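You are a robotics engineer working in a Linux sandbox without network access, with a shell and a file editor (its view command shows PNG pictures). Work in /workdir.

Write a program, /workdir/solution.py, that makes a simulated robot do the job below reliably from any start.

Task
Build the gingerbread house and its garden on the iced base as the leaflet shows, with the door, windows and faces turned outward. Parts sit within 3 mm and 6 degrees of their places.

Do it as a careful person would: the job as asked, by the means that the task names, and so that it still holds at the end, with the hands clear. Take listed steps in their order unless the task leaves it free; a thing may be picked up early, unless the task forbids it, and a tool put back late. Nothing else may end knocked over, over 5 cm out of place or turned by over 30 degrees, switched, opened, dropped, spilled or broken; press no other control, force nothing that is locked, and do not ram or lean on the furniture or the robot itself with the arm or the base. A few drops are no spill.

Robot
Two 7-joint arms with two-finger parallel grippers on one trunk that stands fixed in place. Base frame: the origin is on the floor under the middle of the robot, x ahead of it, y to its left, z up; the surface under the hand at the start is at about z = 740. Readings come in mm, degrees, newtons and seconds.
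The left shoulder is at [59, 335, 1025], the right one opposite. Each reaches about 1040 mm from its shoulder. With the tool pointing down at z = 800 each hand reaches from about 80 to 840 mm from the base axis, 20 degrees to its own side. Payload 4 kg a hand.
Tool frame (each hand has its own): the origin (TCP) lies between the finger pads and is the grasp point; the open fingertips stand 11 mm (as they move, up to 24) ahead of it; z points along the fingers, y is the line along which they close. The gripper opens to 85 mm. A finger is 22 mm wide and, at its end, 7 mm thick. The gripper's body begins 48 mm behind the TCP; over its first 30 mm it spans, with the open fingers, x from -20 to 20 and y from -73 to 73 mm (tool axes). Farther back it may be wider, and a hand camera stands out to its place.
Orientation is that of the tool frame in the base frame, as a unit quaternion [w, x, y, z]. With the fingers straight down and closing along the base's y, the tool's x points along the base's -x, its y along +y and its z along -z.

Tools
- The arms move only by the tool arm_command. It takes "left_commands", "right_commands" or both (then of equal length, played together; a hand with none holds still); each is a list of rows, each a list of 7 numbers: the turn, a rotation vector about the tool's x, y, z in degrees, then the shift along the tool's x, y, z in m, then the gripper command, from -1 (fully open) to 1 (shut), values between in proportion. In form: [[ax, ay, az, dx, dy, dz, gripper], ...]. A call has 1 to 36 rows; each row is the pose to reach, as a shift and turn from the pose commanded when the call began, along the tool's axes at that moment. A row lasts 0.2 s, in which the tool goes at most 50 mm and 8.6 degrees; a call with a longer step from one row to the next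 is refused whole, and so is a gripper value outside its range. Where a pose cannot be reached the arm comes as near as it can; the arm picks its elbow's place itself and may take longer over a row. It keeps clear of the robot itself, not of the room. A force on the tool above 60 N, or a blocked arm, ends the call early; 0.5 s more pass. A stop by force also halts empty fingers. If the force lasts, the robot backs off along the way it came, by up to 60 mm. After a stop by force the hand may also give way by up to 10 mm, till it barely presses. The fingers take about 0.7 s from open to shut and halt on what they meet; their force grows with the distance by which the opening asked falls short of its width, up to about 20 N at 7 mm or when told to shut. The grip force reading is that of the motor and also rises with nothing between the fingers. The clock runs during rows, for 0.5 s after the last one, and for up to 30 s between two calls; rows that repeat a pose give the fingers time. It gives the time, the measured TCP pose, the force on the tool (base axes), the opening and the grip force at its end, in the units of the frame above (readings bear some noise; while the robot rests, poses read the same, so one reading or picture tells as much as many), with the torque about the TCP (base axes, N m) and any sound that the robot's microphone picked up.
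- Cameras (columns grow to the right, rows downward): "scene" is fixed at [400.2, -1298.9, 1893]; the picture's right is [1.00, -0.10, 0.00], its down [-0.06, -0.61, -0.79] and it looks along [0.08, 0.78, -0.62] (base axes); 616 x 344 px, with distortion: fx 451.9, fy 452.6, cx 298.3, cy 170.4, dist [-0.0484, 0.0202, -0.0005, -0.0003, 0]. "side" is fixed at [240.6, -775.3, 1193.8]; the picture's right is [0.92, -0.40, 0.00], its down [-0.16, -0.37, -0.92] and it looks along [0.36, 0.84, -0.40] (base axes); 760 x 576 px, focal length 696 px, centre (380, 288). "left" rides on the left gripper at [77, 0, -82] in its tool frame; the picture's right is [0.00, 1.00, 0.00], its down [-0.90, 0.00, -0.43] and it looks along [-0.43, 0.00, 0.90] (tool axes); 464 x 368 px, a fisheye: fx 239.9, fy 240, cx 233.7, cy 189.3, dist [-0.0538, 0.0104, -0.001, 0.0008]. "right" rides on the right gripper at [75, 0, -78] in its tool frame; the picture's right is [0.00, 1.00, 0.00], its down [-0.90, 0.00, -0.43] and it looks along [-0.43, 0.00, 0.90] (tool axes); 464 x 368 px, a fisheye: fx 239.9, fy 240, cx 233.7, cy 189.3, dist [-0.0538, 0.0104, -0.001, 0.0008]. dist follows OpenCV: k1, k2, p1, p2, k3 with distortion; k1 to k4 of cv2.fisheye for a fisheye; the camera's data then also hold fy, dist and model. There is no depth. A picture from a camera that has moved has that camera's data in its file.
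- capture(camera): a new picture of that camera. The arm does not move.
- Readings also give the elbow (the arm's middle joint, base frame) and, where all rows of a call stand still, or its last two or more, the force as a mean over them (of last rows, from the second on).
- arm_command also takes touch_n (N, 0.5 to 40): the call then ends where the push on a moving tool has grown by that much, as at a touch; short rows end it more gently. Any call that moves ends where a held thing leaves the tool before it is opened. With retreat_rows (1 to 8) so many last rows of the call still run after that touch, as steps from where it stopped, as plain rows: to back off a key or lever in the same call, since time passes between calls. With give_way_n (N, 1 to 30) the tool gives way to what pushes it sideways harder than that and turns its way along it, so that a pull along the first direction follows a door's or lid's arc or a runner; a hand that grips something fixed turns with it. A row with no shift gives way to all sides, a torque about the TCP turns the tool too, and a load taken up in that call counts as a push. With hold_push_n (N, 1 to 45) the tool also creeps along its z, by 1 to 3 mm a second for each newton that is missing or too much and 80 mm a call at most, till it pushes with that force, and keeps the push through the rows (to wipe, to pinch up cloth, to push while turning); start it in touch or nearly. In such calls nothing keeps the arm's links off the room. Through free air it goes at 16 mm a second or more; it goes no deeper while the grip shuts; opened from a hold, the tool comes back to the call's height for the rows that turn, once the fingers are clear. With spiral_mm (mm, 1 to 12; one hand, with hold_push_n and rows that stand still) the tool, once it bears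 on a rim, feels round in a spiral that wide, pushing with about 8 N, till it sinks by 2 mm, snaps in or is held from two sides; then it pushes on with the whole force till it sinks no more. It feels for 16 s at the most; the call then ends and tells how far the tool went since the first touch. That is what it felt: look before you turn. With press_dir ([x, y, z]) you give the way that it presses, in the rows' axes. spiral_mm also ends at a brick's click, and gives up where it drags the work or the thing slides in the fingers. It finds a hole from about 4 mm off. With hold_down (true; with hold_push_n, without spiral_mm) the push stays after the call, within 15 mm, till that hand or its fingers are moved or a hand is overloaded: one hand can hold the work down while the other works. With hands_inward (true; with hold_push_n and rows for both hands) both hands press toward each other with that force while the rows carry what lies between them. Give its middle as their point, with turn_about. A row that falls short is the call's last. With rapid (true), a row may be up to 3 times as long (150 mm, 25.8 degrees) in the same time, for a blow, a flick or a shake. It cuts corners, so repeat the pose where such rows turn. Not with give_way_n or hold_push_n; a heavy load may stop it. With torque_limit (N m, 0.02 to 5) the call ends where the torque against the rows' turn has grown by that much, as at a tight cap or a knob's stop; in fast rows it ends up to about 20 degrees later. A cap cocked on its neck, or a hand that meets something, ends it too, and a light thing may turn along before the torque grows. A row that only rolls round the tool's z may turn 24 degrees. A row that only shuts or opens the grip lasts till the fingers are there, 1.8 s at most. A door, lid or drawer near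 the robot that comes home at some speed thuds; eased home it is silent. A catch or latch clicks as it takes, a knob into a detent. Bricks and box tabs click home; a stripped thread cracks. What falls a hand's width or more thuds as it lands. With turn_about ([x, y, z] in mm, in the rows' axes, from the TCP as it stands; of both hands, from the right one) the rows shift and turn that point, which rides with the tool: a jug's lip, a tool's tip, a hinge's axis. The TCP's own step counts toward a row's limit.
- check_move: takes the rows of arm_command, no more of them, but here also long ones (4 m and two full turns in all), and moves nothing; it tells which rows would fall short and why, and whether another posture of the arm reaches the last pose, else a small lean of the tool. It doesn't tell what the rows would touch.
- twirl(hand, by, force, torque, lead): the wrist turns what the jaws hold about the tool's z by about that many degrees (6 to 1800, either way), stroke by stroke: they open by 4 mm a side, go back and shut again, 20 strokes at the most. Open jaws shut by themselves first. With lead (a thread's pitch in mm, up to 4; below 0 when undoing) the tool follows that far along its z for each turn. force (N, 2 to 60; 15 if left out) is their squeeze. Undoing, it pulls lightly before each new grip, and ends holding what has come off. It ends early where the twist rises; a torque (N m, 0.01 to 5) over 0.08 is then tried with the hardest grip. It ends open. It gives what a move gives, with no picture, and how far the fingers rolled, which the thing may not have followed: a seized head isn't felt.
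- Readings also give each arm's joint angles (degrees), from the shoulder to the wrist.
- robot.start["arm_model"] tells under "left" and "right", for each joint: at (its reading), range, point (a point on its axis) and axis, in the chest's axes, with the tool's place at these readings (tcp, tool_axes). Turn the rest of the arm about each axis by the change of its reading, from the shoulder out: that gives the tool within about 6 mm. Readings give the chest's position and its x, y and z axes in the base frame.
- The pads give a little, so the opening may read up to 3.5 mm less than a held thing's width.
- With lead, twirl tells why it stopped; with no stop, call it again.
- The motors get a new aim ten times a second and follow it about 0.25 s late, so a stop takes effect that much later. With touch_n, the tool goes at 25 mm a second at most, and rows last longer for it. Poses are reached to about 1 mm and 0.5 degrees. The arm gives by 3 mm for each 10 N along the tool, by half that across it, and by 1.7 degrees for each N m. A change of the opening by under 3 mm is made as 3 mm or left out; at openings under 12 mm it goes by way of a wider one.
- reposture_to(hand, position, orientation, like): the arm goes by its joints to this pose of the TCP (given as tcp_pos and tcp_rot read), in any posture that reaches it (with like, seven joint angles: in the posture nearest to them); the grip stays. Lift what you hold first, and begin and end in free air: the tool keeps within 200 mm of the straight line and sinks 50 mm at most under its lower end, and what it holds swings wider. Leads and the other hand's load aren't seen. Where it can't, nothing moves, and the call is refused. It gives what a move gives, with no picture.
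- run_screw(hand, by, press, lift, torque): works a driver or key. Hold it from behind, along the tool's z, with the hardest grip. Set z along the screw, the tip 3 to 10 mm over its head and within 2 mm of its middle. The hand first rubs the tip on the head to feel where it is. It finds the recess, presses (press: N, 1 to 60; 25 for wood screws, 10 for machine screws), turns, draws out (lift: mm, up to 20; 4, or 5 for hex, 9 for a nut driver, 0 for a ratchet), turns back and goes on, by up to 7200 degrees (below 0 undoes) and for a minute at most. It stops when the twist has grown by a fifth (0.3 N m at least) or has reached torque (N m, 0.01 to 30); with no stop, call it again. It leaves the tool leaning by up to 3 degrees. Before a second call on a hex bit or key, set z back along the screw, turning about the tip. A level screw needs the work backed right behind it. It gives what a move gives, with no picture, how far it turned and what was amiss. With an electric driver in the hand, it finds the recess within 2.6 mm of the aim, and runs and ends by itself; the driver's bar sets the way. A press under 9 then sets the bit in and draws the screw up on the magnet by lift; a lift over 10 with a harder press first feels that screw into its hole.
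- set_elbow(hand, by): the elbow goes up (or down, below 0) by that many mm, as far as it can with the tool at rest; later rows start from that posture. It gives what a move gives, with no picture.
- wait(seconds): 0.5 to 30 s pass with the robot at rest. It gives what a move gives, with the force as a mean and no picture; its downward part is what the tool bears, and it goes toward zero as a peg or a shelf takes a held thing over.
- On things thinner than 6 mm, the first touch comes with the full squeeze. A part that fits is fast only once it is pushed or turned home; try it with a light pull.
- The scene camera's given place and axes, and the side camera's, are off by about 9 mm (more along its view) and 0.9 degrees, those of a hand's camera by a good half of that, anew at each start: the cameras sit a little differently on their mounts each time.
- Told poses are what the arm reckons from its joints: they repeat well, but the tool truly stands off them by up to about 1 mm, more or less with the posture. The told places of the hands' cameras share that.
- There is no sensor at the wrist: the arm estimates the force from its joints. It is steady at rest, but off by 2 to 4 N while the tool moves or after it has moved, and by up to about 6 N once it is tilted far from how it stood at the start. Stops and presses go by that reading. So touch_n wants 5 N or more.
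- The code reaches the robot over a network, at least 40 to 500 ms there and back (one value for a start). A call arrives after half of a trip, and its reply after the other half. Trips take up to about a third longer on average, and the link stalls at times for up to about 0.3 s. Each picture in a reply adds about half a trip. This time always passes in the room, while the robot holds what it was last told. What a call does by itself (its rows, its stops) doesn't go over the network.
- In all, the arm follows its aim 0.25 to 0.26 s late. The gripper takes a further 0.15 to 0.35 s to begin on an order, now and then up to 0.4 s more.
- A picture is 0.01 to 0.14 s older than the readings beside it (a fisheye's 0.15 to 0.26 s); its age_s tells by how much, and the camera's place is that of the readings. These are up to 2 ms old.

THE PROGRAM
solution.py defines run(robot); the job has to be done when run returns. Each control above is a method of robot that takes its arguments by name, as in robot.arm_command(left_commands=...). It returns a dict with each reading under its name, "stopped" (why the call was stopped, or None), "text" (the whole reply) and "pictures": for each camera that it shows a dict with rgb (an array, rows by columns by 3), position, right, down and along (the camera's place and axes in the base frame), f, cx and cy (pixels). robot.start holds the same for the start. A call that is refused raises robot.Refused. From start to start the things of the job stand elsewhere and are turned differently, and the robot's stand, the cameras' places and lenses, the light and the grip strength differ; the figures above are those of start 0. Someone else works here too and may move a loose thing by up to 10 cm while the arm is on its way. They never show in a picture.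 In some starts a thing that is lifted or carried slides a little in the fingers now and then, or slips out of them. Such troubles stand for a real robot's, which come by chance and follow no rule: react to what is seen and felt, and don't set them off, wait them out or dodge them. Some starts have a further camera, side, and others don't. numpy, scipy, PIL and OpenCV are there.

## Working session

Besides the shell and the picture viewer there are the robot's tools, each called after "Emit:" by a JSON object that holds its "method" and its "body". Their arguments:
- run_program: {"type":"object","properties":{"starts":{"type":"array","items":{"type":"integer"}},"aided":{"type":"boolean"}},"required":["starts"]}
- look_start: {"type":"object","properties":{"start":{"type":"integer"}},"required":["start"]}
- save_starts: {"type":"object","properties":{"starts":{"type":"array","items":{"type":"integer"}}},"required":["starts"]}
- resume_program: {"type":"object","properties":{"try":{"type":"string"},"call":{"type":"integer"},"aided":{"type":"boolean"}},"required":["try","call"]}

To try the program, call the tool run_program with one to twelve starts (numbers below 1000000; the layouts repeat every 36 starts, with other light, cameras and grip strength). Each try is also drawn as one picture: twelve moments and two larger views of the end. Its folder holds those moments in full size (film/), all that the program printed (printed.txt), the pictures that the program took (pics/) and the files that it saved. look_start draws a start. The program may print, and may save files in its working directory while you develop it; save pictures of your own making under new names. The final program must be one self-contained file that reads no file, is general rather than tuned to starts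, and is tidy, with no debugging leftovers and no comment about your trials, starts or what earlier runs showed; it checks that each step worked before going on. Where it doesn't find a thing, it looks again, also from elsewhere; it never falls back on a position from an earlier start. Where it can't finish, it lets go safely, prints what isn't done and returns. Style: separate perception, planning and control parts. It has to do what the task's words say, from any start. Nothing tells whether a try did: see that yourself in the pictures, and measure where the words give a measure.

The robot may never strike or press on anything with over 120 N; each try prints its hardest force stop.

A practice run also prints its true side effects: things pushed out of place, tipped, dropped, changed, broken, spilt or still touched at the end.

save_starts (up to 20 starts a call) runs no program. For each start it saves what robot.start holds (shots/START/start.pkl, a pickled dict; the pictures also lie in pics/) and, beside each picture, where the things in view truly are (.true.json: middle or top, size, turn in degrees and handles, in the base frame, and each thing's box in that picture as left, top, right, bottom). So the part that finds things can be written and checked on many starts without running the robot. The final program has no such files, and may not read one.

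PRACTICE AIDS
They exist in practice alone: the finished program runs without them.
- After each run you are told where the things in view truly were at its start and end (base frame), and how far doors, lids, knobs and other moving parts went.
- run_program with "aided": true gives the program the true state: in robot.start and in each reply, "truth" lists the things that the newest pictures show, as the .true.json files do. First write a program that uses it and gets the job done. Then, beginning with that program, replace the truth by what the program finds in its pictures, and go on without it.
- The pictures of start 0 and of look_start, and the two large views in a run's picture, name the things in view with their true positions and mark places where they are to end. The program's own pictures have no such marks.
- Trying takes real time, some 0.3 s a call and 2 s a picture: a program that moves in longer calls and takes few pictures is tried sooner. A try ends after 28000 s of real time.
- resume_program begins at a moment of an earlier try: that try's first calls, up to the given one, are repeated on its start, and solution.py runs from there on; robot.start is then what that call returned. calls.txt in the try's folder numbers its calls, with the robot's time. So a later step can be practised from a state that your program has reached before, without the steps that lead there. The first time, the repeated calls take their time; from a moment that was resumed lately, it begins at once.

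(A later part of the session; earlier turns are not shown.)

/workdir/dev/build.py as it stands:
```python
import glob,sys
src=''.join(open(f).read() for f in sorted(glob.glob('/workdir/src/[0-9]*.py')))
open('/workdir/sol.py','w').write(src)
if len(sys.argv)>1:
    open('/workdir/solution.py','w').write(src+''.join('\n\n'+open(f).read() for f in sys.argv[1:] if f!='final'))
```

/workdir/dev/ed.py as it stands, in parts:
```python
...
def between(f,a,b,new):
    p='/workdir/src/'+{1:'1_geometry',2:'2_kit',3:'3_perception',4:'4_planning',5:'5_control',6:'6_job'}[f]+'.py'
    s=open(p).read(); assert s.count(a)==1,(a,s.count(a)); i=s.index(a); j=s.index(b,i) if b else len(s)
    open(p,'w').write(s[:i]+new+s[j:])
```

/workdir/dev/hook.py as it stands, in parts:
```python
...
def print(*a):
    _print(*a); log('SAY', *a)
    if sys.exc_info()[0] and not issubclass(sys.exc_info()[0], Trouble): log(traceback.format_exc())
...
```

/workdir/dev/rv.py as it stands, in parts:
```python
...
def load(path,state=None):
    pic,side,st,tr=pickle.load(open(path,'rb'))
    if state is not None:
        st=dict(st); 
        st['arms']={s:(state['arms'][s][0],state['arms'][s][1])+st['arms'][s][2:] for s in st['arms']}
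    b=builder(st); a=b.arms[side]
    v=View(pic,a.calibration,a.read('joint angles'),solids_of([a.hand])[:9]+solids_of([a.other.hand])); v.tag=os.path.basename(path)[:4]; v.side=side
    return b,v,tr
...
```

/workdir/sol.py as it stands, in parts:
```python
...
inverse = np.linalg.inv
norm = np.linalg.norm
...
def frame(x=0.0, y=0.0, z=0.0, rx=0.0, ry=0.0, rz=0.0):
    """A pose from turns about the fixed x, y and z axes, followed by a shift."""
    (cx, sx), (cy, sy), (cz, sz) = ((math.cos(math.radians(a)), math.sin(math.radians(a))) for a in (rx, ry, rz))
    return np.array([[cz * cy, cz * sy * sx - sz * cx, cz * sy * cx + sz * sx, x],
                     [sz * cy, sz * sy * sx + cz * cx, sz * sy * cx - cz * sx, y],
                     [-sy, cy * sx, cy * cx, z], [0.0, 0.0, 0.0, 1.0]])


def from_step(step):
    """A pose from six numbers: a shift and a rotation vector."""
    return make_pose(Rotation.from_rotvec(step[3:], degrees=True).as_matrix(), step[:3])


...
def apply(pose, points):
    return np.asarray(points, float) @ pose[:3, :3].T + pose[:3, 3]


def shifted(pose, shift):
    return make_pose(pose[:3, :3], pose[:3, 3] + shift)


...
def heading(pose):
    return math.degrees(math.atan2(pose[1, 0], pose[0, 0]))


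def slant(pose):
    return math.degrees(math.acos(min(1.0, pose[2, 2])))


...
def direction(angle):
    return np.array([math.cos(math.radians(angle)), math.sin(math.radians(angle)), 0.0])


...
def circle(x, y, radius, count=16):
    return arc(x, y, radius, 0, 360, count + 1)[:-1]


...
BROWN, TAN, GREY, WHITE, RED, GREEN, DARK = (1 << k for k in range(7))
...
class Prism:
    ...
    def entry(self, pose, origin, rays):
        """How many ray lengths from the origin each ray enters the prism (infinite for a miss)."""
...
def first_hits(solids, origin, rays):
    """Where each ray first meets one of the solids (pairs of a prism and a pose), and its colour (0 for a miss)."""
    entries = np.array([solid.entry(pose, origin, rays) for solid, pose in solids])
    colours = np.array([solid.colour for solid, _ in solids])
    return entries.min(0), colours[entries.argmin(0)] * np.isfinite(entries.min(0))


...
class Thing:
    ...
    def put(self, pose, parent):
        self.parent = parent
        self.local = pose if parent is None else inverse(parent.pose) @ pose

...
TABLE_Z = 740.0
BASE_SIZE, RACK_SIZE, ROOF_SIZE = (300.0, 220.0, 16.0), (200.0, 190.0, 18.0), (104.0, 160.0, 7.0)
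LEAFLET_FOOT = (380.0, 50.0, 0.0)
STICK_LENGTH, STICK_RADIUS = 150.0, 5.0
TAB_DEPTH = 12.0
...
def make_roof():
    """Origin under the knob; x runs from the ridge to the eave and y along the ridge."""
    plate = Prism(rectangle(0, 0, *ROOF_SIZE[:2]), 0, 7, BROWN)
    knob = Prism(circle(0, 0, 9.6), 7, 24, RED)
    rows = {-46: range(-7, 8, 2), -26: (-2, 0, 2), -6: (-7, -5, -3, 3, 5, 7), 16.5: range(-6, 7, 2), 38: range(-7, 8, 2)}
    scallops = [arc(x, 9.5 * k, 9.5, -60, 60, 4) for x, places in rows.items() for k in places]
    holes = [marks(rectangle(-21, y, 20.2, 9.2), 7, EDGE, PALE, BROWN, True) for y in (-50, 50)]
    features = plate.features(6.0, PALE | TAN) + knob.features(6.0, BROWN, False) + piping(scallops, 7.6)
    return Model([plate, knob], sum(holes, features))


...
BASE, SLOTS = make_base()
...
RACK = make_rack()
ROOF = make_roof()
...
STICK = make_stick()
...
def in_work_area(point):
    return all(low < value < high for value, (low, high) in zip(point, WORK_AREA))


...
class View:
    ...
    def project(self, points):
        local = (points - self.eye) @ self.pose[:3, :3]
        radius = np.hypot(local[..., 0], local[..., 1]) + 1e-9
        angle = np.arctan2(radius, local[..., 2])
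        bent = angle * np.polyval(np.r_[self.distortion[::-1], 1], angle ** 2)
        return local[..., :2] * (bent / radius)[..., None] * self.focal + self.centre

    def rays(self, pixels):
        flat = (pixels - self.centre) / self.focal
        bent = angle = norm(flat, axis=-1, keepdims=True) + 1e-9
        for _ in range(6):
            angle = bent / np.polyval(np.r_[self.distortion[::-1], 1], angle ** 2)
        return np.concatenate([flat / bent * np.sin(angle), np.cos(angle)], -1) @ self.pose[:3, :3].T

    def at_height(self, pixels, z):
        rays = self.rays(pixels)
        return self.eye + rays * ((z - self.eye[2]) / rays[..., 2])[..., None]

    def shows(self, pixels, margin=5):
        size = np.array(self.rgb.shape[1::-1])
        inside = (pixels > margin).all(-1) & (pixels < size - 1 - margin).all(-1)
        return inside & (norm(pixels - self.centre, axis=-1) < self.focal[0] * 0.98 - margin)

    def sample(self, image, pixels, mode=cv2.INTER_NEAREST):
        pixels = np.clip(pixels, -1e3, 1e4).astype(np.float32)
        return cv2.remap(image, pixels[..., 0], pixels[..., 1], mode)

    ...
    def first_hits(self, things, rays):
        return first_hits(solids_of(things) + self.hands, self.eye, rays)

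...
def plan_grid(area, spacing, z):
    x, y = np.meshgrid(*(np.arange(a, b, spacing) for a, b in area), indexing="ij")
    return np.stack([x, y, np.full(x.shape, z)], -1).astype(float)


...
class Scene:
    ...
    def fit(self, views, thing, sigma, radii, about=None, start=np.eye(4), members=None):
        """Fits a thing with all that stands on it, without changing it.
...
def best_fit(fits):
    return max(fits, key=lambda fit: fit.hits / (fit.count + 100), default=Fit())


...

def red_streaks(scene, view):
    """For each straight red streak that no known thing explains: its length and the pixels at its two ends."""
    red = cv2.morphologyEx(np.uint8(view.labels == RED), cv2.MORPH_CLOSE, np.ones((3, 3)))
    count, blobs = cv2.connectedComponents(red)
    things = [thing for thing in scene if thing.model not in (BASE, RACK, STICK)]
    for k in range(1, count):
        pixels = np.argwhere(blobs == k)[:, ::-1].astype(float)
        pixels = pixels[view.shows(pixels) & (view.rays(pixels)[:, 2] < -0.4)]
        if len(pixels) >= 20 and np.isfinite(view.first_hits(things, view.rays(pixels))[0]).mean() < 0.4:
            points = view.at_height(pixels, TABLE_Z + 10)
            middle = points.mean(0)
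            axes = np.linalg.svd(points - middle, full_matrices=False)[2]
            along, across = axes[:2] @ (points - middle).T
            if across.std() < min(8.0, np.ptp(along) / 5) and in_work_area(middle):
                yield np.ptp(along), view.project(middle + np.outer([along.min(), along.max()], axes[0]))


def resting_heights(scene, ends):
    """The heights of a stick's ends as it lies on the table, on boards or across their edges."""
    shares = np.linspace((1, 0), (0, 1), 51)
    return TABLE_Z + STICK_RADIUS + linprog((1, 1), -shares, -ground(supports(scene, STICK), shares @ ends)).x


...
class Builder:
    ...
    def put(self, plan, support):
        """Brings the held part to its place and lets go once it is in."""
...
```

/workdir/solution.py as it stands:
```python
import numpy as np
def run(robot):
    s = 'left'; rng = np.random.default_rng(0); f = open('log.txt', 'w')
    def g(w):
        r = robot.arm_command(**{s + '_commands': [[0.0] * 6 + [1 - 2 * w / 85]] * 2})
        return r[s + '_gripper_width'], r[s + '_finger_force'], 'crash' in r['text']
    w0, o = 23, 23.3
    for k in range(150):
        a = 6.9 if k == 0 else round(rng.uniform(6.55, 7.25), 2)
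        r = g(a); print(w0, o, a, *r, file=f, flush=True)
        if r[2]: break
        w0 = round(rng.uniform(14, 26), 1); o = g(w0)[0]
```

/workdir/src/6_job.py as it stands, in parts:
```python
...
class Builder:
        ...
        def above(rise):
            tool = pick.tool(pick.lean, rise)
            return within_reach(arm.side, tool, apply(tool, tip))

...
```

```bash
cd /workdir && sed -n '1,/^def locate/p' src/3_perception.py
```

```text
# =====================================================================================
# Perception
# =====================================================================================

WORK_AREA = ((200.0, 960.0), (-660.0, 660.0))

# How far a thing may be from where it is thought to be, along and about its axes
FLAT = (6, 6, 0.02, 0.01, 0.01, 1.5)
STEADY = (0.9, 0.9, 0.01, 0.01, 0.01, 0.15)
IN_RACK = (0.2, 0.1, 0.1, 4, 0.1, 0.1)
IN_SLOT = (0.7, 0.7, 0.2, 4, 0.2, 0.6)
IN_HOLE = (0.5, 0.5, 0.2, 2.5, 2.5, 0.4)
IN_HAND = (4, 1.5, 4, 0.5, 4, 0.5)
SIDEWAYS = (0.01, 2, 0.01, 0.4, 0.01, 0.3)
UPWARD = (0.3, 0.3, 8, 0.1, 0.1, 0.1)
LET_GO = (2, 2, 2, 3, 2, 2)

# A picture tells little about how far off a round rod is
ROD_IN_HAND = {CANE: (4, 1, 0.3, 0.01, 0.01, 0.4), STICK: (0.01, 1, 0.3, 0.01, 1, 0.5)}
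ROD_LET_GO = {CANE: (0.5, 0.5, 0.2, 2.5, 2.5, 6), STICK: (0.01, 2, 0.1, 0.01, 0.1, 2)}

# How a cookie may slide between the fingers: when it is carried, and when it misses its slot
SLIPS = list(itertools.product(np.arange(-8, 8.1, 0.5), [0], (-8, -4, 0, 2)))
RISES = [(0, 0, z) for z in range(13)]

# How things look from above: size, colours, colours beside them, headings to try, further turns that look alike
FOOTPRINTS = {BASE: (BASE_SIZE, WHITE, GREY | TAN, range(0, 180, 5), (0, 180)),
              RACK: (RACK_SIZE, TAN, PALE, range(0, 180, 5), (0, 90, 180, 270)),
              ROOF: (ROOF_SIZE, BROWN | RED, GREY, range(0, 180, 5), (0, 180)),
              LEAFLET: (LEAFLET_FOOT, WHITE, GREY, range(-120, -55, 5), (0,))}
BOARD_HEIGHTS = {BASE: BASE_SIZE[2], RACK: RACK_SIZE[2], ROOF: ROOF_SIZE[2]}


def in_work_area(point):
    return all(low < value < high for value, (low, high) in zip(point, WORK_AREA))


def classify(rgb, table_colour):
    """The colour class of every pixel, judged against the colour of the table."""
    level = np.log((rgb + 3) / (table_colour + 3))
    warm, yellow, light = level[..., 0] - level[..., 1], level[..., 1] - level[..., 2], level[..., 1]
    rules = [((warm < -0.18) & (yellow > 0.1), GREEN),
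             ((warm > 0.13) & (yellow < 0.4 * warm) & (level[..., 0] > -1.0), RED),
             ((warm > 0.37) | ((warm > 0.27) & (light < -0.9)), BROWN),
             (light < -0.85, DARK),
             ((warm > 0.13) & (yellow > 0.2), TAN),
             (light > 0.22, WHITE)]
    return np.select(*zip(*rules), GREY).astype(np.uint8)


class Calibration:
    """How one arm's joints and its camera stand off from what the robot tells."""

    SIGMA = np.r_[5.0, 5.0, 9.0, [0.6] * 3, [0.1] * 7]

    def __init__(self, arm_model, chest):
        self.model, self.chest = arm_model, chest
        self.values = np.zeros(13)
        self.table_colour = None

    def joint_axes(self, angles):
        """A point on each joint's axis and its direction, in the base frame."""
        pose, points, axes = self.chest, [], []
        for point, axis, at, angle in zip(self.model["point"], self.model["axis"], self.model["at"], angles):
            points.append(apply(pose, point))
            axes.append(pose[:3, :3] @ unit(axis))
            pose = turned(pose, axes[-1] * (angle - at), points[-1])
        return np.array(points), np.array(axes)

    def bend(self, joints):
        """The motion that takes a told pose of the hand to the true one."""
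        points, axes = joints
        turns = self.values[6:, None] * axes
        return from_step(np.r_[np.cross(points, np.radians(turns)).sum(0), turns.sum(0)])


class View:
    """One picture of a hand's camera, with the solids of the hands that may stand in it."""

    def __init__(self, picture, calibration, angles, hands):
        self.calibration, self.joints = calibration, calibration.joint_axes(angles)
        axes = Rotation.from_matrix(np.array([picture[k] for k in ("right", "down", "along")]).T)
        self.told = make_pose(axes.as_matrix(), picture["position"])
        self.focal = np.array([picture["f"], picture.get("fy", picture["f"])])
        self.centre = np.array([picture["cx"], picture["cy"]])
        self.distortion = np.array(picture["dist"][:4], float)
        self.rgb, self.hands = np.asarray(picture["rgb"], np.float32), hands
        self.update()
        if calibration.table_colour is None:
            calibration.table_colour = self.table_colour()
        self.labels = classify(cv2.GaussianBlur(self.rgb, (3, 3), 0.6), calibration.table_colour)

    def update(self):
        """Takes up the arm's newest calibration."""
        self.pose = self.calibration.bend(self.joints) @ self.told @ from_step(self.calibration.values[:6])
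        self.eye = self.pose[:3, 3]

    def project(self, points):
        local = (points - self.eye) @ self.pose[:3, :3]
        radius = np.hypot(local[..., 0], local[..., 1]) + 1e-9
        angle = np.arctan2(radius, local[..., 2])
        bent = angle * np.polyval(np.r_[self.distortion[::-1], 1], angle ** 2)
        return local[..., :2] * (bent / radius)[..., None] * self.focal + self.centre

    def rays(self, pixels):
        flat = (pixels - self.centre) / self.focal
        bent = angle = norm(flat, axis=-1, keepdims=True) + 1e-9
        for _ in range(6):
            angle = bent / np.polyval(np.r_[self.distortion[::-1], 1], angle ** 2)
        return np.concatenate([flat / bent * np.sin(angle), np.cos(angle)], -1) @ self.pose[:3, :3].T

    def at_height(self, pixels, z):
        rays = self.rays(pixels)
        return self.eye + rays * ((z - self.eye[2]) / rays[..., 2])[..., None]

    def shows(self, pixels, margin=5):
        size = np.array(self.rgb.shape[1::-1])
        inside = (pixels > margin).all(-1) & (pixels < size - 1 - margin).all(-1)
        return inside & (norm(pixels - self.centre, axis=-1) < self.focal[0] * 0.98 - margin)

    def sample(self, image, pixels, mode=cv2.INTER_NEAREST):
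        pixels = np.clip(pixels, -1e3, 1e4).astype(np.float32)
        return cv2.remap(image, pixels[..., 0], pixels[..., 1], mode)

    def labels_at(self, points):
        """The colour class in which a grid of points appears; 0 outside the picture."""
        pixels = self.project(points)
        return self.sample(self.labels, pixels) * self.shows(pixels)

    def table_colour(self):
        """The usual colour of what has the commonest tint, without the dark fingers and the white icing."""
        pixels = self.project(plan_grid(((280, 700), (-450, 450)), 8, TABLE_Z))
        colours = self.sample(self.rgb, pixels)[self.shows(pixels)]
        colours = colours[colours[:, 1] > 0.55 * np.median(colours[:, 1])]
        tints = np.log((colours + 3) / (colours[:, 1:2] + 3))
        colours = colours[norm(tints - np.median(tints, axis=0), axis=1) < 0.1]
        return np.median(colours[colours[:, 1] <= np.percentile(colours[:, 1], 70)], axis=0)

    def first_hits(self, things, rays):
        return first_hits(solids_of(things) + self.hands, self.eye, rays)

    def visible(self, features, things):
        """Those of the features that this picture should show clearly."""
        point, tangent, _, first, second = features.vectors.transpose(1, 0, 2)
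        sight = unit(self.eye - point)
        facing = np.where(features.codes[:, 0] == OUTLINE, dot(first, sight) * dot(second, sight) < 0, dot(first, sight) > 0.3)
        keep = facing & (np.abs(dot(tangent, sight)) < 0.97) & self.shows(self.project(point))
        features, sight = features[keep], sight[keep]
        point, tangent, outward, first, _ = features.vectors.transpose(1, 0, 2)
        outline = features.codes[:, 0] == OUTLINE
        across = unit(np.cross(tangent, sight))
        across *= np.sign(dot(across, outward))[:, None]
        features.vectors[outline, 2] = across[outline]
        pixel_size = norm(self.eye - point, axis=1, keepdims=True) / self.focal[0]
        probes = point + np.where(outline[:, None], 2.5 * pixel_size * across, 0.5 * first)
        entry, behind = self.first_hits(things, probes - self.eye)
        return features[(entry > 0.998) & ~(outline & (np.where(behind, behind, GREY) & ~features.codes[:, 2] > 0))]

    def match(self, features, radius):
        """Looks across each feature for its change of colour.

        Gives which were found, how many pixels off, and how that offset grows with a shift and a
        turn (about the origin of the base frame) of the feature.
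        """
        point, tangent, outward = features.vectors.transpose(1, 0, 2)[:3]
        pixel = self.project(point)
        slopes = np.stack([self.project(point + 0.1 * axis) - pixel for axis in np.eye(3)], -1) / 0.1
        normal = unit(np.einsum("nij,nj->ni", slopes, tangent))[:, ::-1] * [1, -1]
        normal *= np.sign(dot(normal, np.einsum("nij,nj->ni", slopes, outward)))[:, None]
        gradient = np.einsum("ni,nij->nj", normal, slopes)
        offsets = np.arange(-radius - 5, radius + 5.1, 0.5)
        line = pixel[:, None] + normal[:, None] * offsets[:, None]
        colours, labels = self.sample(self.rgb, line, cv2.INTER_LINEAR), self.sample(self.labels, line)
        near = np.exp(-(offsets[10:-10] / radius) ** 2)
        found, offset = find_edges(colours, labels, features.codes, near)
        lines = features.codes[:, 0] == LINE
        found[lines], offset[lines] = find_lines(colours[lines], labels[lines], features.codes[lines], near)
        return found, offset / 2 + offsets[0], np.c_[gradient, np.radians(np.cross(point, gradient))]


def window(profiles, shift):
    """The searched part of profiles that have ten spare samples at each end, moved by some samples."""
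    return profiles[:, 10 + shift:profiles.shape[1] - 10 + shift]


def around(profiles, best, reach):
    return profiles[np.arange(len(best))[:, None], best[:, None] + np.arange(-reach, reach + 1)]


def find_edges(colours, labels, codes, weight):
    """In each profile, the step from the inside colours to the outside colours, to a fraction of a sample."""
    inside, outside = labels & codes[:, 1:2] > 0, labels & codes[:, 2:3] > 0
    fits = (sum(window(inside, -k) * 1 for k in range(2, 7)) >= 2) & (sum(window(outside, k) * 1 for k in range(2, 7)) >= 3)
    strength = fits * norm(window(colours, 2) - window(colours, -2), axis=2) * weight
    best = strength.argmax(1) + 10
    part = around(colours, best, 5)
    start, step = part[:, :2].mean(1), part[:, -2:].mean(1) - part[:, :2].mean(1)
    share = np.clip(dot(part - start[:, None], step[:, None]) / (dot(step, step)[:, None] + 1), 0, 1)
    return (strength.max(1) > 4) & (norm(step, axis=1) > 15), best + 5.5 - share.sum(1)


def find_lines(colours, labels, codes, weight):
    """In each profile, the middle of a light line on the outside colours."""
    blue, outside = colours[..., 2], labels & codes[:, 2:3] > 0
    fits = np.all([sum(window(outside, s * k) * 1 for k in range(5, 11)) >= 2 for s in (-1, 1)], axis=0)
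    strength = fits * (window(blue, 0) - np.maximum(window(blue, -8), window(blue, 8))) * weight
    best = strength.argmax(1) + 10
    part = around(blue, best, 8)
    part = np.maximum(part - (part.max(1) + part.min(1))[:, None] / 2, 0) + 1e-6
    return strength.max(1) > 10, best + part @ np.arange(-8, 9) / part.sum(1)


def plan_grid(area, spacing, z):
    x, y = np.meshgrid(*(np.arange(a, b, spacing) for a, b in area), indexing="ij")
    return np.stack([x, y, np.full(x.shape, z)], -1).astype(float)


def twist_map(pose):
    """Turns a step in the axes of a pose into a shift and a turn about the base frame's origin."""
    rotation, result = pose[:3, :3], np.zeros((6, 6))
    result[:3, :3] = result[3:, 3:] = rotation
    result[:3, 3:] = np.radians(np.cross(pose[:3, 3], rotation.T).T)
    return result


def solve_robustly(rows, offsets, sigma, so_far, scale):
    """The step that best explains the offsets, outliers aside, for unknowns with a known spread."""
    rows, known = rows * sigma, so_far / np.maximum(sigma, 1e-9)
    step, weight = np.zeros(len(sigma)), np.ones(len(offsets))
    for width in (4 * scale, 2 * scale, scale, scale):
        weight = 1.5 / (1 + ((offsets - rows @ step) / width) ** 2)
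        step = np.linalg.solve((rows.T * weight) @ rows + np.eye(len(sigma)), (rows.T * weight) @ offsets - known)
    return step * sigma


class Fit:
    """The motion that brings a model onto a picture, and the share of its features that then agree."""

    def __init__(self, change=np.eye(4), step=np.zeros(6), hits=0, count=0):
        self.change, self.step, self.hits, self.count = change, step, hits, count
        self.score = hits / max(count, 20)


class Scene:
    """What is known of the things on the table."""

    def __init__(self):
        self.things = {}

    def __getitem__(self, name):
        return self.things[name]

    def __iter__(self):
        return iter(self.things.values())

    def add(self, thing):
        self.things[thing.name] = thing
        return thing

    def copy(self):
        scene = Scene()
        for thing in self:
            scene.add(Thing(thing.name, thing.model, thing.pose)).put(thing.pose, scene.things.get(getattr(thing.parent, "name", None)))
        return scene

    def family(self, thing):
        return [thing] + [other for other in self if other.parent is thing]

    def cloud(self, without=()):
        return np.vstack([np.zeros((0, 3))] + [apply(t.pose, t.model.cloud) for t in self if t not in without])

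    def fit(self, views, thing, sigma, radii, about=None, start=np.eye(4), members=None):
        """Fits a thing with all that stands on it, without changing it.

        sigma is the expected error along and about the axes of the pose 'about'; radii are the
        search widths in pixels; start is a motion to try first.
        """
        local, sigma = thing.local, np.array(sigma, float)
        about = start @ (thing.pose if about is None else about)
        members = members or self.family(thing)
        things = list(dict.fromkeys(list(self) + members))
        total, change, seen = np.zeros(6), start, None
        for k, radius in enumerate(list(radii) + [2]):
            if seen is None or k == len(radii) - 1:
                thing.correct(change)
                features = sum((t.model.features.moved(t.pose) for t in members), Features())
                seen = [(view, view.visible(features, things).moved(inverse(change))) for view in views]
                seen = [(view, chosen) for view, chosen in seen if len(chosen)]
                thing.local = local
                if not seen:
                    return Fit()
            found, offsets, rows = map(np.concatenate, zip(*(v.match(f.moved(change), radius) for v, f in seen)))
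            if k == len(radii):
                return Fit(change, total, int((found & (np.abs(offsets) < 1.2)).sum()), len(found))
            total += solve_robustly(rows[found] @ twist_map(about), offsets[found], sigma, total, max(0.6, radius / 5))
            change = about @ from_step(total) @ inverse(about) @ start


def calibrate(views, scene, level):
    """Finds the errors of the arms and their cameras, and the base's pose, from pictures of its slots."""
    base = scene["base"]
    owners = list(dict.fromkeys(view.calibration for view in views))
    sigma = np.concatenate([[20.0, 20.0, 0.02, 0.01, 0.01, 5.0] if level else [20.0] * 3 + [5.0] * 3]
                           + [Calibration.SIGMA] * len(owners))
    origin = frame(*base.pose[:2, 3], TABLE_Z + BASE_SIZE[2], rz=heading(base.pose)) if level else base.pose
    total = np.zeros(6)
    # Each picture is matched on its own first, so that large errors cannot mislead the common fit.
    guides = [scene.fit([view], base, (8, 8, 8, 1, 1, 2), (12, 6, 3)).change @ base.pose for view in views]
    for radius in (3, 3, 2, 2):
        base.put(origin @ from_step(total), None)
        all_rows, all_offsets, counts = [], [], []
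        for view, guide in zip(views, guides or [base.pose] * len(views)):
            seen = view.visible(SLOTS.features.moved(guide), list(scene)[1:])
            found, offsets, rows = view.match(seen, radius) if len(seen) else (np.zeros(0, bool), np.zeros(0), np.zeros((0, 6)))
            rows, offsets = rows[found], offsets[found]
            offsets = offsets + rows @ to_step(guide @ inverse(base.pose))
            points, axes = view.joints
            column = 6 + 13 * owners.index(view.calibration)
            full = np.zeros((len(rows), len(sigma)))
            full[:, :6] = rows @ twist_map(origin)
            full[:, column:column + 6] = -rows @ twist_map(view.pose)
            full[:, column + 6:column + 13] = -rows @ np.c_[np.radians(np.cross(points, axes)), axes].T
            all_rows.append(full), all_offsets.append(offsets), counts.append(len(seen))
        so_far = np.concatenate([total] + [owner.values for owner in owners])
        step = solve_robustly(np.vstack(all_rows), np.concatenate(all_offsets), sigma, so_far, 5.0 if guides else 0.6)
        total, guides = total + step[:6], None
        for k, owner in enumerate(owners):
            owner.values = owner.values + step[6 + 13 * k:19 + 13 * k]
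        for view in views:
            view.update()
    base.put(origin @ from_step(total), None)
    return [float((np.abs(offsets) < 0.8).sum()) / max(count, 20) for offsets, count in zip(all_offsets, counts)]


def find_rectangles(view, size, wanted, unwanted, angles):
    """Poses of the likeliest level rectangles of a colour."""
    spacing = 4.0
    grid = plan_grid(WORK_AREA, spacing, TABLE_Z + size[2])
    labels = view.labels_at(grid)
    evidence = (labels & wanted > 0).astype(np.float32) - (labels & unwanted > 0)
    half = int(math.hypot(*size[:2]) / 2 / spacing) + 6
    x, y = np.mgrid[-half:half + 1, -half:half + 1] * spacing
    scores = []
    for angle in angles:
        c, s = direction(angle)[:2]
        beyond = np.maximum(np.abs(c * x + s * y) - size[0] / 2, np.abs(c * y - s * x) - size[1] / 2)
        inside, ring = beyond < 0, (beyond >= 0) & (beyond < 18)
        kernel = (inside / inside.sum() - 0.6 * ring / ring.sum()).astype(np.float32)
        scores.append(cv2.filter2D(evidence, -1, kernel, borderType=cv2.BORDER_CONSTANT))
    best, turn, poses = np.max(scores, axis=0), np.argmax(scores, axis=0), []
    while len(poses) < 8 and best.max() > 0.45:
        cell = np.unravel_index(best.argmax(), best.shape)
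        poses.append(frame(*grid[cell], rz=angles[turn[cell]]))
        best[norm(grid - grid[cell], axis=2) < max(min(size[:2]) * 0.9, 80)] = 0
    return poses


def supports(scene, model):
    """The boards on which a thing may have come to lie."""
    models = {ROOF: (BASE, RACK), STICK: (BASE, RACK, ROOF)}.get(model, ())
    return [thing for thing in scene if thing.model in models and thing.parent is None]


def ground(boards, points):
    """The height above the table of what lies under each point."""
    heights = np.zeros(len(points))
    for board in boards:
        over = (np.abs(apply(inverse(level(board.pose)), points)) < board.model.bounds[1] - 2)[:, :2].all(1)
        heights = np.maximum(heights, over * BOARD_HEIGHTS[board.model])
    return heights


def resting_poses(scene, model, pose):
    """How a thing may lie there: level on the table, on a board or across its edge."""
    flat, planes = on_table(model, pose), {(0.0, 0.0, 0.0)}
    underside = plan_grid(model.bounds.T[:2] + (0, 1), 4.0, 1.0).reshape(-1, 3)
    heights = ground(supports(scene, model), apply(flat, underside))
    for x, y in circle(0, 0, 8, 4) * int(heights.any()):
        planes.add(tuple(linprog((x, y, 1), -underside, -heights, bounds=(None, None)).x.round(3)))
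    return [flat @ frame(z=z, rx=math.degrees(b), ry=-math.degrees(a)) for a, b, z in planes]


def best_fit(fits):
    return max(fits, key=lambda fit: fit.hits / (fit.count + 100), default=Fit())


def locate(scene, views, thing):
```

```bash
cd /workdir && cat dev/t95.py dev/rv.py; python -m dev.t95 071_start142:v131 071_start142:v133 071_start142:v139 071_start142:v142 071_start139:v203 071_start139:v206
```

```text
import sys,pickle,cv2,numpy as np
ims=[cv2.resize(np.uint8(pickle.load(open('runs/%s/%s.pkl'%tuple(a.split(':')),'rb'))[0]['rgb']),None,fx=1.5,fy=1.5,interpolation=cv2.INTER_CUBIC) for a in sys.argv[1:]]
while len(ims)%2: ims.append(ims[0]*0)
cv2.imwrite('v/a.png',np.vstack([np.hstack(ims[i:i+2]) for i in range(0,len(ims),2)])[...,::-1])
"""replay helpers: load views pickled by the hook"""
from dev.tp import *
import glob, os
class _R:
    def __init__(s,start): s.start=start
def builder(st):
    b=Builder(_R(st['readings']))
    for n,(l,p) in st['things'].items():
        if n in b.scene.things:
            b.scene[n].local=l; b.scene[n].parent=b.arms.get(p) or b.scene.things.get(p)
    for s,(v,c,aim,asked,load) in st['arms'].items():
        a=b.arms[s]; a.calibration.values=v; a.calibration.table_colour=c; a.aim=aim; a.asked=asked; a.load=b.scene.things.get(load)
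    b.filled=dict(st['filled'])
    return b
def load(path,state=None):
    pic,side,st,tr=pickle.load(open(path,'rb'))
    if state is not None:
        st=dict(st); 
        st['arms']={s:(state['arms'][s][0],state['arms'][s][1])+st['arms'][s][2:] for s in st['arms']}
    b=builder(st); a=b.arms[side]
    v=View(pic,a.calibration,a.read('joint angles'),solids_of([a.hand])[:9]+solids_of([a.other.hand])); v.tag=os.path.basename(path)[:4]; v.side=side
    return b,v,tr
def endviews(run):
    st=pickle.load(open(run+'/end.pkl','rb')); b=builder(st); vs=[]
    for p in sorted(glob.glob(run+'/v*.pkl')):
        pic,side,s,tr=pickle.load(open(p,'rb')); a=b.arms[side]; a.readings.update(s['readings'])
        v=View(pic,a.calibration,a.read('joint angles'),solids_of([a.hand])[:9]+solids_of([a.other.hand])); v.tag=os.path.basename(p)[:4]; v.side=side; vs.append(v)
    return b,vs
```

View /workdir/v/a.png

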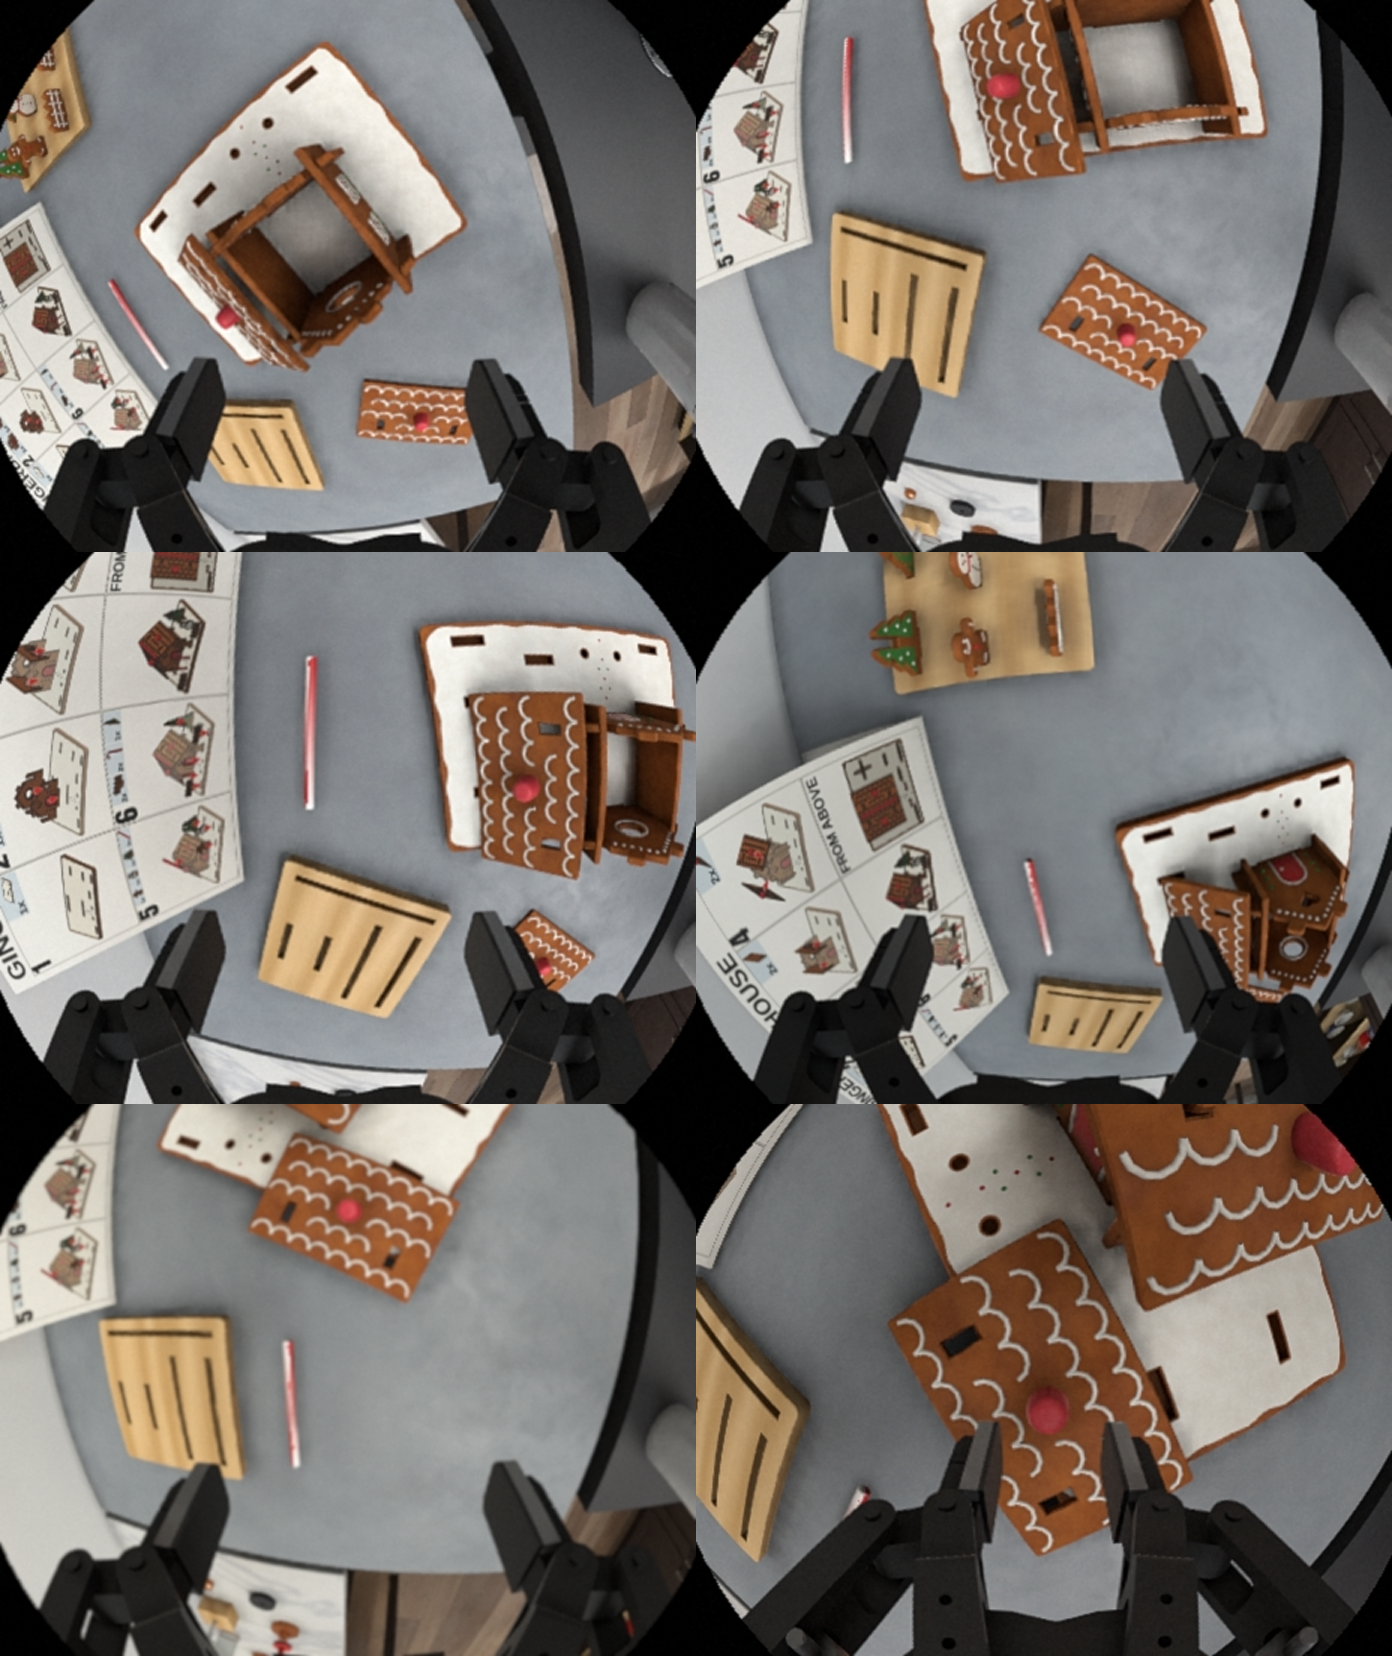

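```bash
cd /workdir && sed -n '/^def lies_on_stick/,$p' src/3_perception.py | head -75; sed -n '/^def frame/,/^def circle/p' src/1_geometry.py | grep -A3 "^def " | grep -v '^--' | head -90; sed -n '/^def first_hits/,/^$/p;/^class Thing/,$p' src/1_geometry.py; grep -n "BROWN" src/1_geometry.py | head -3
```

```text
def lies_on_stick(base):
    return slant(base.pose) > 0.8


def hidden_sticks(bases):
    """Where the stick may lie under the base, as points along it, and how well each place explains the poses that the base has had.

    A base that rests on the table and on the stick is tilted so that its middle is as low as it can be.
    """
    half = np.array(BASE_SIZE[:2]) / 2 - 2
    middles = apply(level(bases[-1]), plan_grid(((-220, 221), (-180, 181)), 12, 0)).reshape(-1, 1, 1, 3)
    sticks = (middles + [stick_axis(frame(rz=turn)) for turn in range(0, 180, 12)]).reshape(-1, 15, 3)
    weights = np.ones(len(sticks))
    for pose in bases[::-1]:
        points = apply(inverse(level(pose)), sticks)[..., :2]
        lifts = np.where((np.abs(points) < half).all(-1), 2 * STICK_RADIUS, -99)
        slope = -(inverse(level(pose)) @ pose)[:2, 2]
        heights = [np.maximum((lifts - points @ tried).max(1), np.abs(tried) @ half)
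                   for tried in slope + np.array(circle(0, 0, 0.008, 8) + circle(0, 0, 0.025, 8) + [(0, 0)])]
        weights *= np.exp(-((heights[-1] - np.min(heights, axis=0)) / 0.5) ** 2) + 0.01 * (pose is not bases[-1])
        sticks, weights = sticks[weights > weights.max() / 300], weights[weights > weights.max() / 300]
    return sticks, weights / weights.sum()


def find_trapped_stick(scene, views):
    """The pose of the stick from the longest streak that comes out from under the base, or None."""
    def outside(point):
        return margin(BASE, scene["base"].pose, point[None])

    found = []
    for view in views:
        for length, pixels in red_streaks(scene, view):
            inner, outer = sorted(view.at_height(pixels, TABLE_Z + STICK_RADIUS), key=outside)
            if 45 < length < 1.1 * STICK_LENGTH and outside(inner) < 25 and outside(outer) > 5:
                found.append((length, along_line(outer, outer - inner) @ frame(-STICK_LENGTH / 2)))
    return max(found, key=lambda entry: entry[0], default=(0, None))[1]


def find_stick(scene, views):
    """The pose of the stick from the nearest picture that shows all of it lying, or None."""
    found, things = [], [thing for thing in scene if thing.model not in (BASE, RACK, STICK)]
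    for view in views:
        for length, pixels in red_streaks(scene, view):
            if 0.62 < length / STICK_LENGTH < 1.25:
                ends = view.at_height(pixels, TABLE_Z + 13)
                for _ in range(3):
                    ends = view.at_height(view.project(ends), resting_heights(scene, ends))
                    pose = align_stick(view, along_line(ends.mean(0), ends[1] - ends[0]))
                    ends = stick_axis(pose, count=2)
                whole, middle = stick_axis(pose, 1.06), stick_axis(pose, 0.85)
                hits = np.r_[view.first_hits([], whole - view.eye)[0], view.first_hits(things, middle - view.eye)[0]]
                if view.shows(view.project(whole)).all() and (hits > 1).all():
                    found.append((norm(view.eye - pose[:3, 3]), pose))
    return min(found, key=lambda entry: entry[0], default=(0, None))[1]


def frame(x=0.0, y=0.0, z=0.0, rx=0.0, ry=0.0, rz=0.0):
    """A pose from turns about the fixed x, y and z axes, followed by a shift."""
    (cx, sx), (cy, sy), (cz, sz) = ((math.cos(math.radians(a)), math.sin(math.radians(a))) for a in (rx, ry, rz))
    return np.array([[cz * cy, cz * sy * sx - sz * cx, cz * sy * cx + sz * sx, x],
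def from_step(step):
    """A pose from six numbers: a shift and a rotation vector."""
    return make_pose(Rotation.from_rotvec(step[3:], degrees=True).as_matrix(), step[:3])

def to_step(pose):
    return np.r_[pose[:3, 3], Rotation.from_matrix(pose[:3, :3]).as_rotvec(degrees=True)]


def apply(pose, points):
    return np.asarray(points, float) @ pose[:3, :3].T + pose[:3, 3]


def shifted(pose, shift):
    return make_pose(pose[:3, :3], pose[:3, 3] + shift)


def turned(pose, rotation_vector, point):
    """The pose after a turn about an axis through a point, both in the outer frame."""
    turn = Rotation.from_rotvec(rotation_vector, degrees=True).as_matrix()
    return make_pose(turn, point - turn @ point) @ pose
def spun(pose, angle):
    return turned(pose, UP * angle, pose[:3, 3])


def gap(a, b):
    """The distance and the angle between two poses."""
    step = to_step(inverse(a) @ b)
    return norm(step[:3]), norm(step[3:])
def even_steps(poses, shift, turn):
    """Poses along a path, its first left out, each at most a shift and a turn from the one before."""
    steps = [to_step(inverse(a) @ b) for a, b in zip(poses, poses[1:])]
    done = np.cumsum([0] + [max(norm(step[:3]) / shift, norm(step[3:]) / turn, 1e-6) for step in steps])
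def heading(pose):
    return math.degrees(math.atan2(pose[1, 0], pose[0, 0]))


def slant(pose):
    return math.degrees(math.acos(min(1.0, pose[2, 2])))


def level(pose):
    return frame(*pose[:3, 3], rz=heading(pose))


def direction(angle):
    return np.array([math.cos(math.radians(angle)), math.sin(math.radians(angle)), 0.0])


def along_line(point, line):
    """The pose at a point whose x runs along a line and whose y is level."""
    y = unit(np.cross(UP, line))
    return make_pose(np.c_[unit(line), y, np.cross(unit(line), y)], point)
def smooth(share):
    share = min(max(share, 0.0), 1.0)
    return share * share * (3 - 2 * share)

def arc(x, y, radius, start, stop, count):
    return [(x, y) + radius * direction(a)[:2] for a in np.linspace(start, stop, count)]


def circle(x, y, radius, count=16):
def first_hits(solids, origin, rays):
    """Where each ray first meets one of the solids (pairs of a prism and a pose), and its colour (0 for a miss)."""
    entries = np.array([solid.entry(pose, origin, rays) for solid, pose in solids])
    colours = np.array([solid.colour for solid, _ in solids])
    return entries.min(0), colours[entries.argmin(0)] * np.isfinite(entries.min(0))

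class Thing:
    """A thing in the room. It moves with its parent: a rack, the base or a hand."""

    def __init__(self, name, model, local, parent=None):
        self.name, self.model, self.local, self.parent = name, model, local, parent

    @property
    def pose(self):
        return self.local if self.parent is None else self.parent.pose @ self.local

    def put(self, pose, parent):
        self.parent = parent
        self.local = pose if parent is None else inverse(parent.pose) @ pose

    def correct(self, change):
        self.put(change @ self.pose, self.parent)


140:BROWN, TAN, GREY, WHITE, RED, GREEN, DARK = (1 << k for k in range(7))
142:ANY = BROWN | TAN | PALE | RED | GREEN
```

```bash
cd /workdir && cat > dev/ed39.py <<'E'
from dev.ed import sub, between
between(3, 'def red_streaks(scene, view):', 'def resting_heights(scene, ends):', '''def red_patches(view):
    """The pixels of each red patch that is seen from above."""
    red = cv2.morphologyEx(np.uint8(view.labels == RED), cv2.MORPH_CLOSE, np.ones((3, 3)))
    count, patches = cv2.connectedComponents(red)
    for k in range(1, count):
        pixels = np.argwhere(patches == k)[:, ::-1].astype(float)
        pixels = pixels[view.shows(pixels) & (view.rays(pixels)[:, 2] < -0.4)]
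        if len(pixels) >= 20:
            yield pixels


def stray_knobs(view, known):
    """For each round red patch that no known thing explains: the points at which it may be a roof's knob."""
    for pixels in red_patches(view):
        narrow, wide = 4 * np.sqrt(np.linalg.eigvalsh(np.cov(pixels.T)).clip(1))
        if wide < 2 * narrow and (view.first_hits(known, view.rays(pixels))[1] & RED > 0).mean() < 0.4:
            distances = 2 * KNOB_RADIUS * view.focal[0] / narrow * np.arange(0.8, 1.3, 0.04)
            points = view.eye + np.outer(distances, view.rays(pixels.mean(0)))
            yield [point for point in points if in_work_area(point) and 8 < point[2] - TABLE_Z < 170]


def find_roof(scene, view, roof):
    """The pose of a roof that lies or leans anywhere, from its knob and the brown around that; None if it is not seen."""
    known = [thing for thing in scene if thing is not roof]
    pixels = np.stack(np.meshgrid(*(np.arange(0.0, size, 3) for size in view.labels.shape[::-1])), -1)
    expected = view.first_hits(known, view.rays(pixels).reshape(-1, 3))[1].reshape(pixels.shape[:2])
    brown = cv2.morphologyEx(np.uint8(view.labels & (BROWN | RED) > 0), cv2.MORPH_CLOSE, np.ones((7, 7)))[::3, ::3]
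    evidence = np.where(brown, np.where(expected & BROWN, 0.3, 1.0), -1.0) * view.shows(pixels) * (expected != DARK)
    attitudes = np.array([from_step(np.r_[0, 0, 0, direction(way) * tilt]) @ frame(rz=turn, z=-17) for tilt in range(0, 73, 12)
                          for way in np.linspace(0, 360, 1 + tilt // 2, False) for turn in range(0, 180, 10)])
    plate = plan_grid(((-48, 49), (-72, 73)), 12, ROOF_SIZE[2]).reshape(-1, 3) @ attitudes[:, :3, :3].transpose(0, 2, 1) + attitudes[:, None, :3, 3]

    def likeliest(knob):
        sight = view.eye - knob
        worth = view.sample(evidence, view.project(knob + plate) / 3).sum(1) * (attitudes[:, :3, 2] @ sight) / norm(sight) ** 3
        worth *= (knob + plate)[..., 2].min(1) > TABLE_Z - 5
        return [(worth[k], shifted(attitudes[k], knob)) for k in np.argsort(-worth)[:3] if worth[k] > 0]

    starts = [pose @ frame(rz=turn) for knobs in stray_knobs(view, known) for turn in (0, 180)
              for _, pose in sorted(itertools.chain(*map(likeliest, knobs)), key=lambda entry: -entry[0])[:6]]
    best = best_fit(scene.fit([view], roof, ANYHOW, (10, 7, 5, 3, 2), start=start @ inverse(roof.pose)) for start in starts)
    return best.change @ roof.pose if best.hits >= 40 and best.score > 0.5 else None


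def red_streaks(scene, view):
    """For each straight red streak that no known thing explains: its length and the pixels at its two ends."""
    things = [thing for thing in scene if thing.model not in (BASE, RACK, STICK)]
    for pixels in red_patches(view):
        if np.isfinite(view.first_hits(things, view.rays(pixels))[0]).mean() < 0.4:
            points = view.at_height(pixels, TABLE_Z + 10)
            middle = points.mean(0)
            axes = np.linalg.svd(points - middle, full_matrices=False)[2]
            along, across = axes[:2] @ (points - middle).T
            if across.std() < min(8.0, np.ptp(along) / 5) and in_work_area(middle):
                yield np.ptp(along), view.project(middle + np.outer([along.min(), along.max()], axes[0]))


''')
sub(3, 'FLAT = (6, 6, 0.02, 0.01, 0.01, 1.5)\n', 'ANYHOW = (10, 10, 10, 8, 8, 8)\nFLAT = (6, 6, 0.02, 0.01, 0.01, 1.5)\n')
sub(2, 'STICK_LENGTH, STICK_RADIUS = 150.0, 5.0', 'STICK_LENGTH, STICK_RADIUS, KNOB_RADIUS = 150.0, 5.0, 9.6')
sub(2, 'circle(0, 0, 9.6), 7, 24, RED)', 'circle(0, 0, KNOB_RADIUS), 7, 24, RED)')
E
python -m dev.ed39 && python dev/build.py && cat > dev/t98.py <<'E'
import sys,time
from dev.rv import *
for a in sys.argv[1:]:
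    run,name,*vs=a.split(':')
    for t in vs:
        b,v,tr=load('runs/%s/v%s.pkl'%(run,t)); roof=b.scene[name+' roof']; t0=time.time()
        p=find_roof(b.scene,v,roof); T=[x for x in tr if 'roof' in x['name']]
        if p is None: print(run,t,None,'%.1fs'%(time.time()-t0)); continue
        c=apply(p,ROOF.middle); x=min(T,key=lambda x:norm(c-x['centre'])) if T else None
        roof.put(p,None); f=b.scene.fit([v],roof,ANYHOW,(3,2))
        print(run,t,c.round(1),round(slant(p),1),round(heading(p),1),'%d/%d'%(f.hits,f.count),x and ((x['centre']-c).round(1),x['tilt'],x['yaw']),'%.1fs'%(time.time()-t0))
E
python -m dev.t98 071_start142:first:131:133:136:139:142:144:147:149 071_start139:second:200:203:206
```

```text
071_start142 131 None 2.8s
071_start142 133 [522.  100.8 797.4] 40.9 12.5 171/275 (array([-0. ,  1.2,  2.6]), 41, 13.0) 2.9s
071_start142 136 None 5.6s
071_start142 139 [522.5 100.6 798. ] 40.8 12.4 246/291 (array([-0.5,  1.4,  2. ]), 41, 13.0) 5.4s
071_start142 142 None 2.7s
071_start142 144 None 4.4s
071_start142 147 None 0.6s
071_start142 149 None 0.7s
071_start139 200 [504.8 119.9 766.4] 0.5 -114.7 235/273 (array([-0.8,  1.1,  2.6]), 0, -114.0) 2.8s
071_start139 203 [505.2 118.9 765.8] 0.8 -114.5 245/299 (array([-1.2,  2.1,  3.2]), 0, -114.0) 2.8s
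071_start139 206 [505.6 118.5 767.2] 0.4 -114.8 230/262 (array([-1.6,  2.5,  1.8]), 0, -114.0) 2.9s
```

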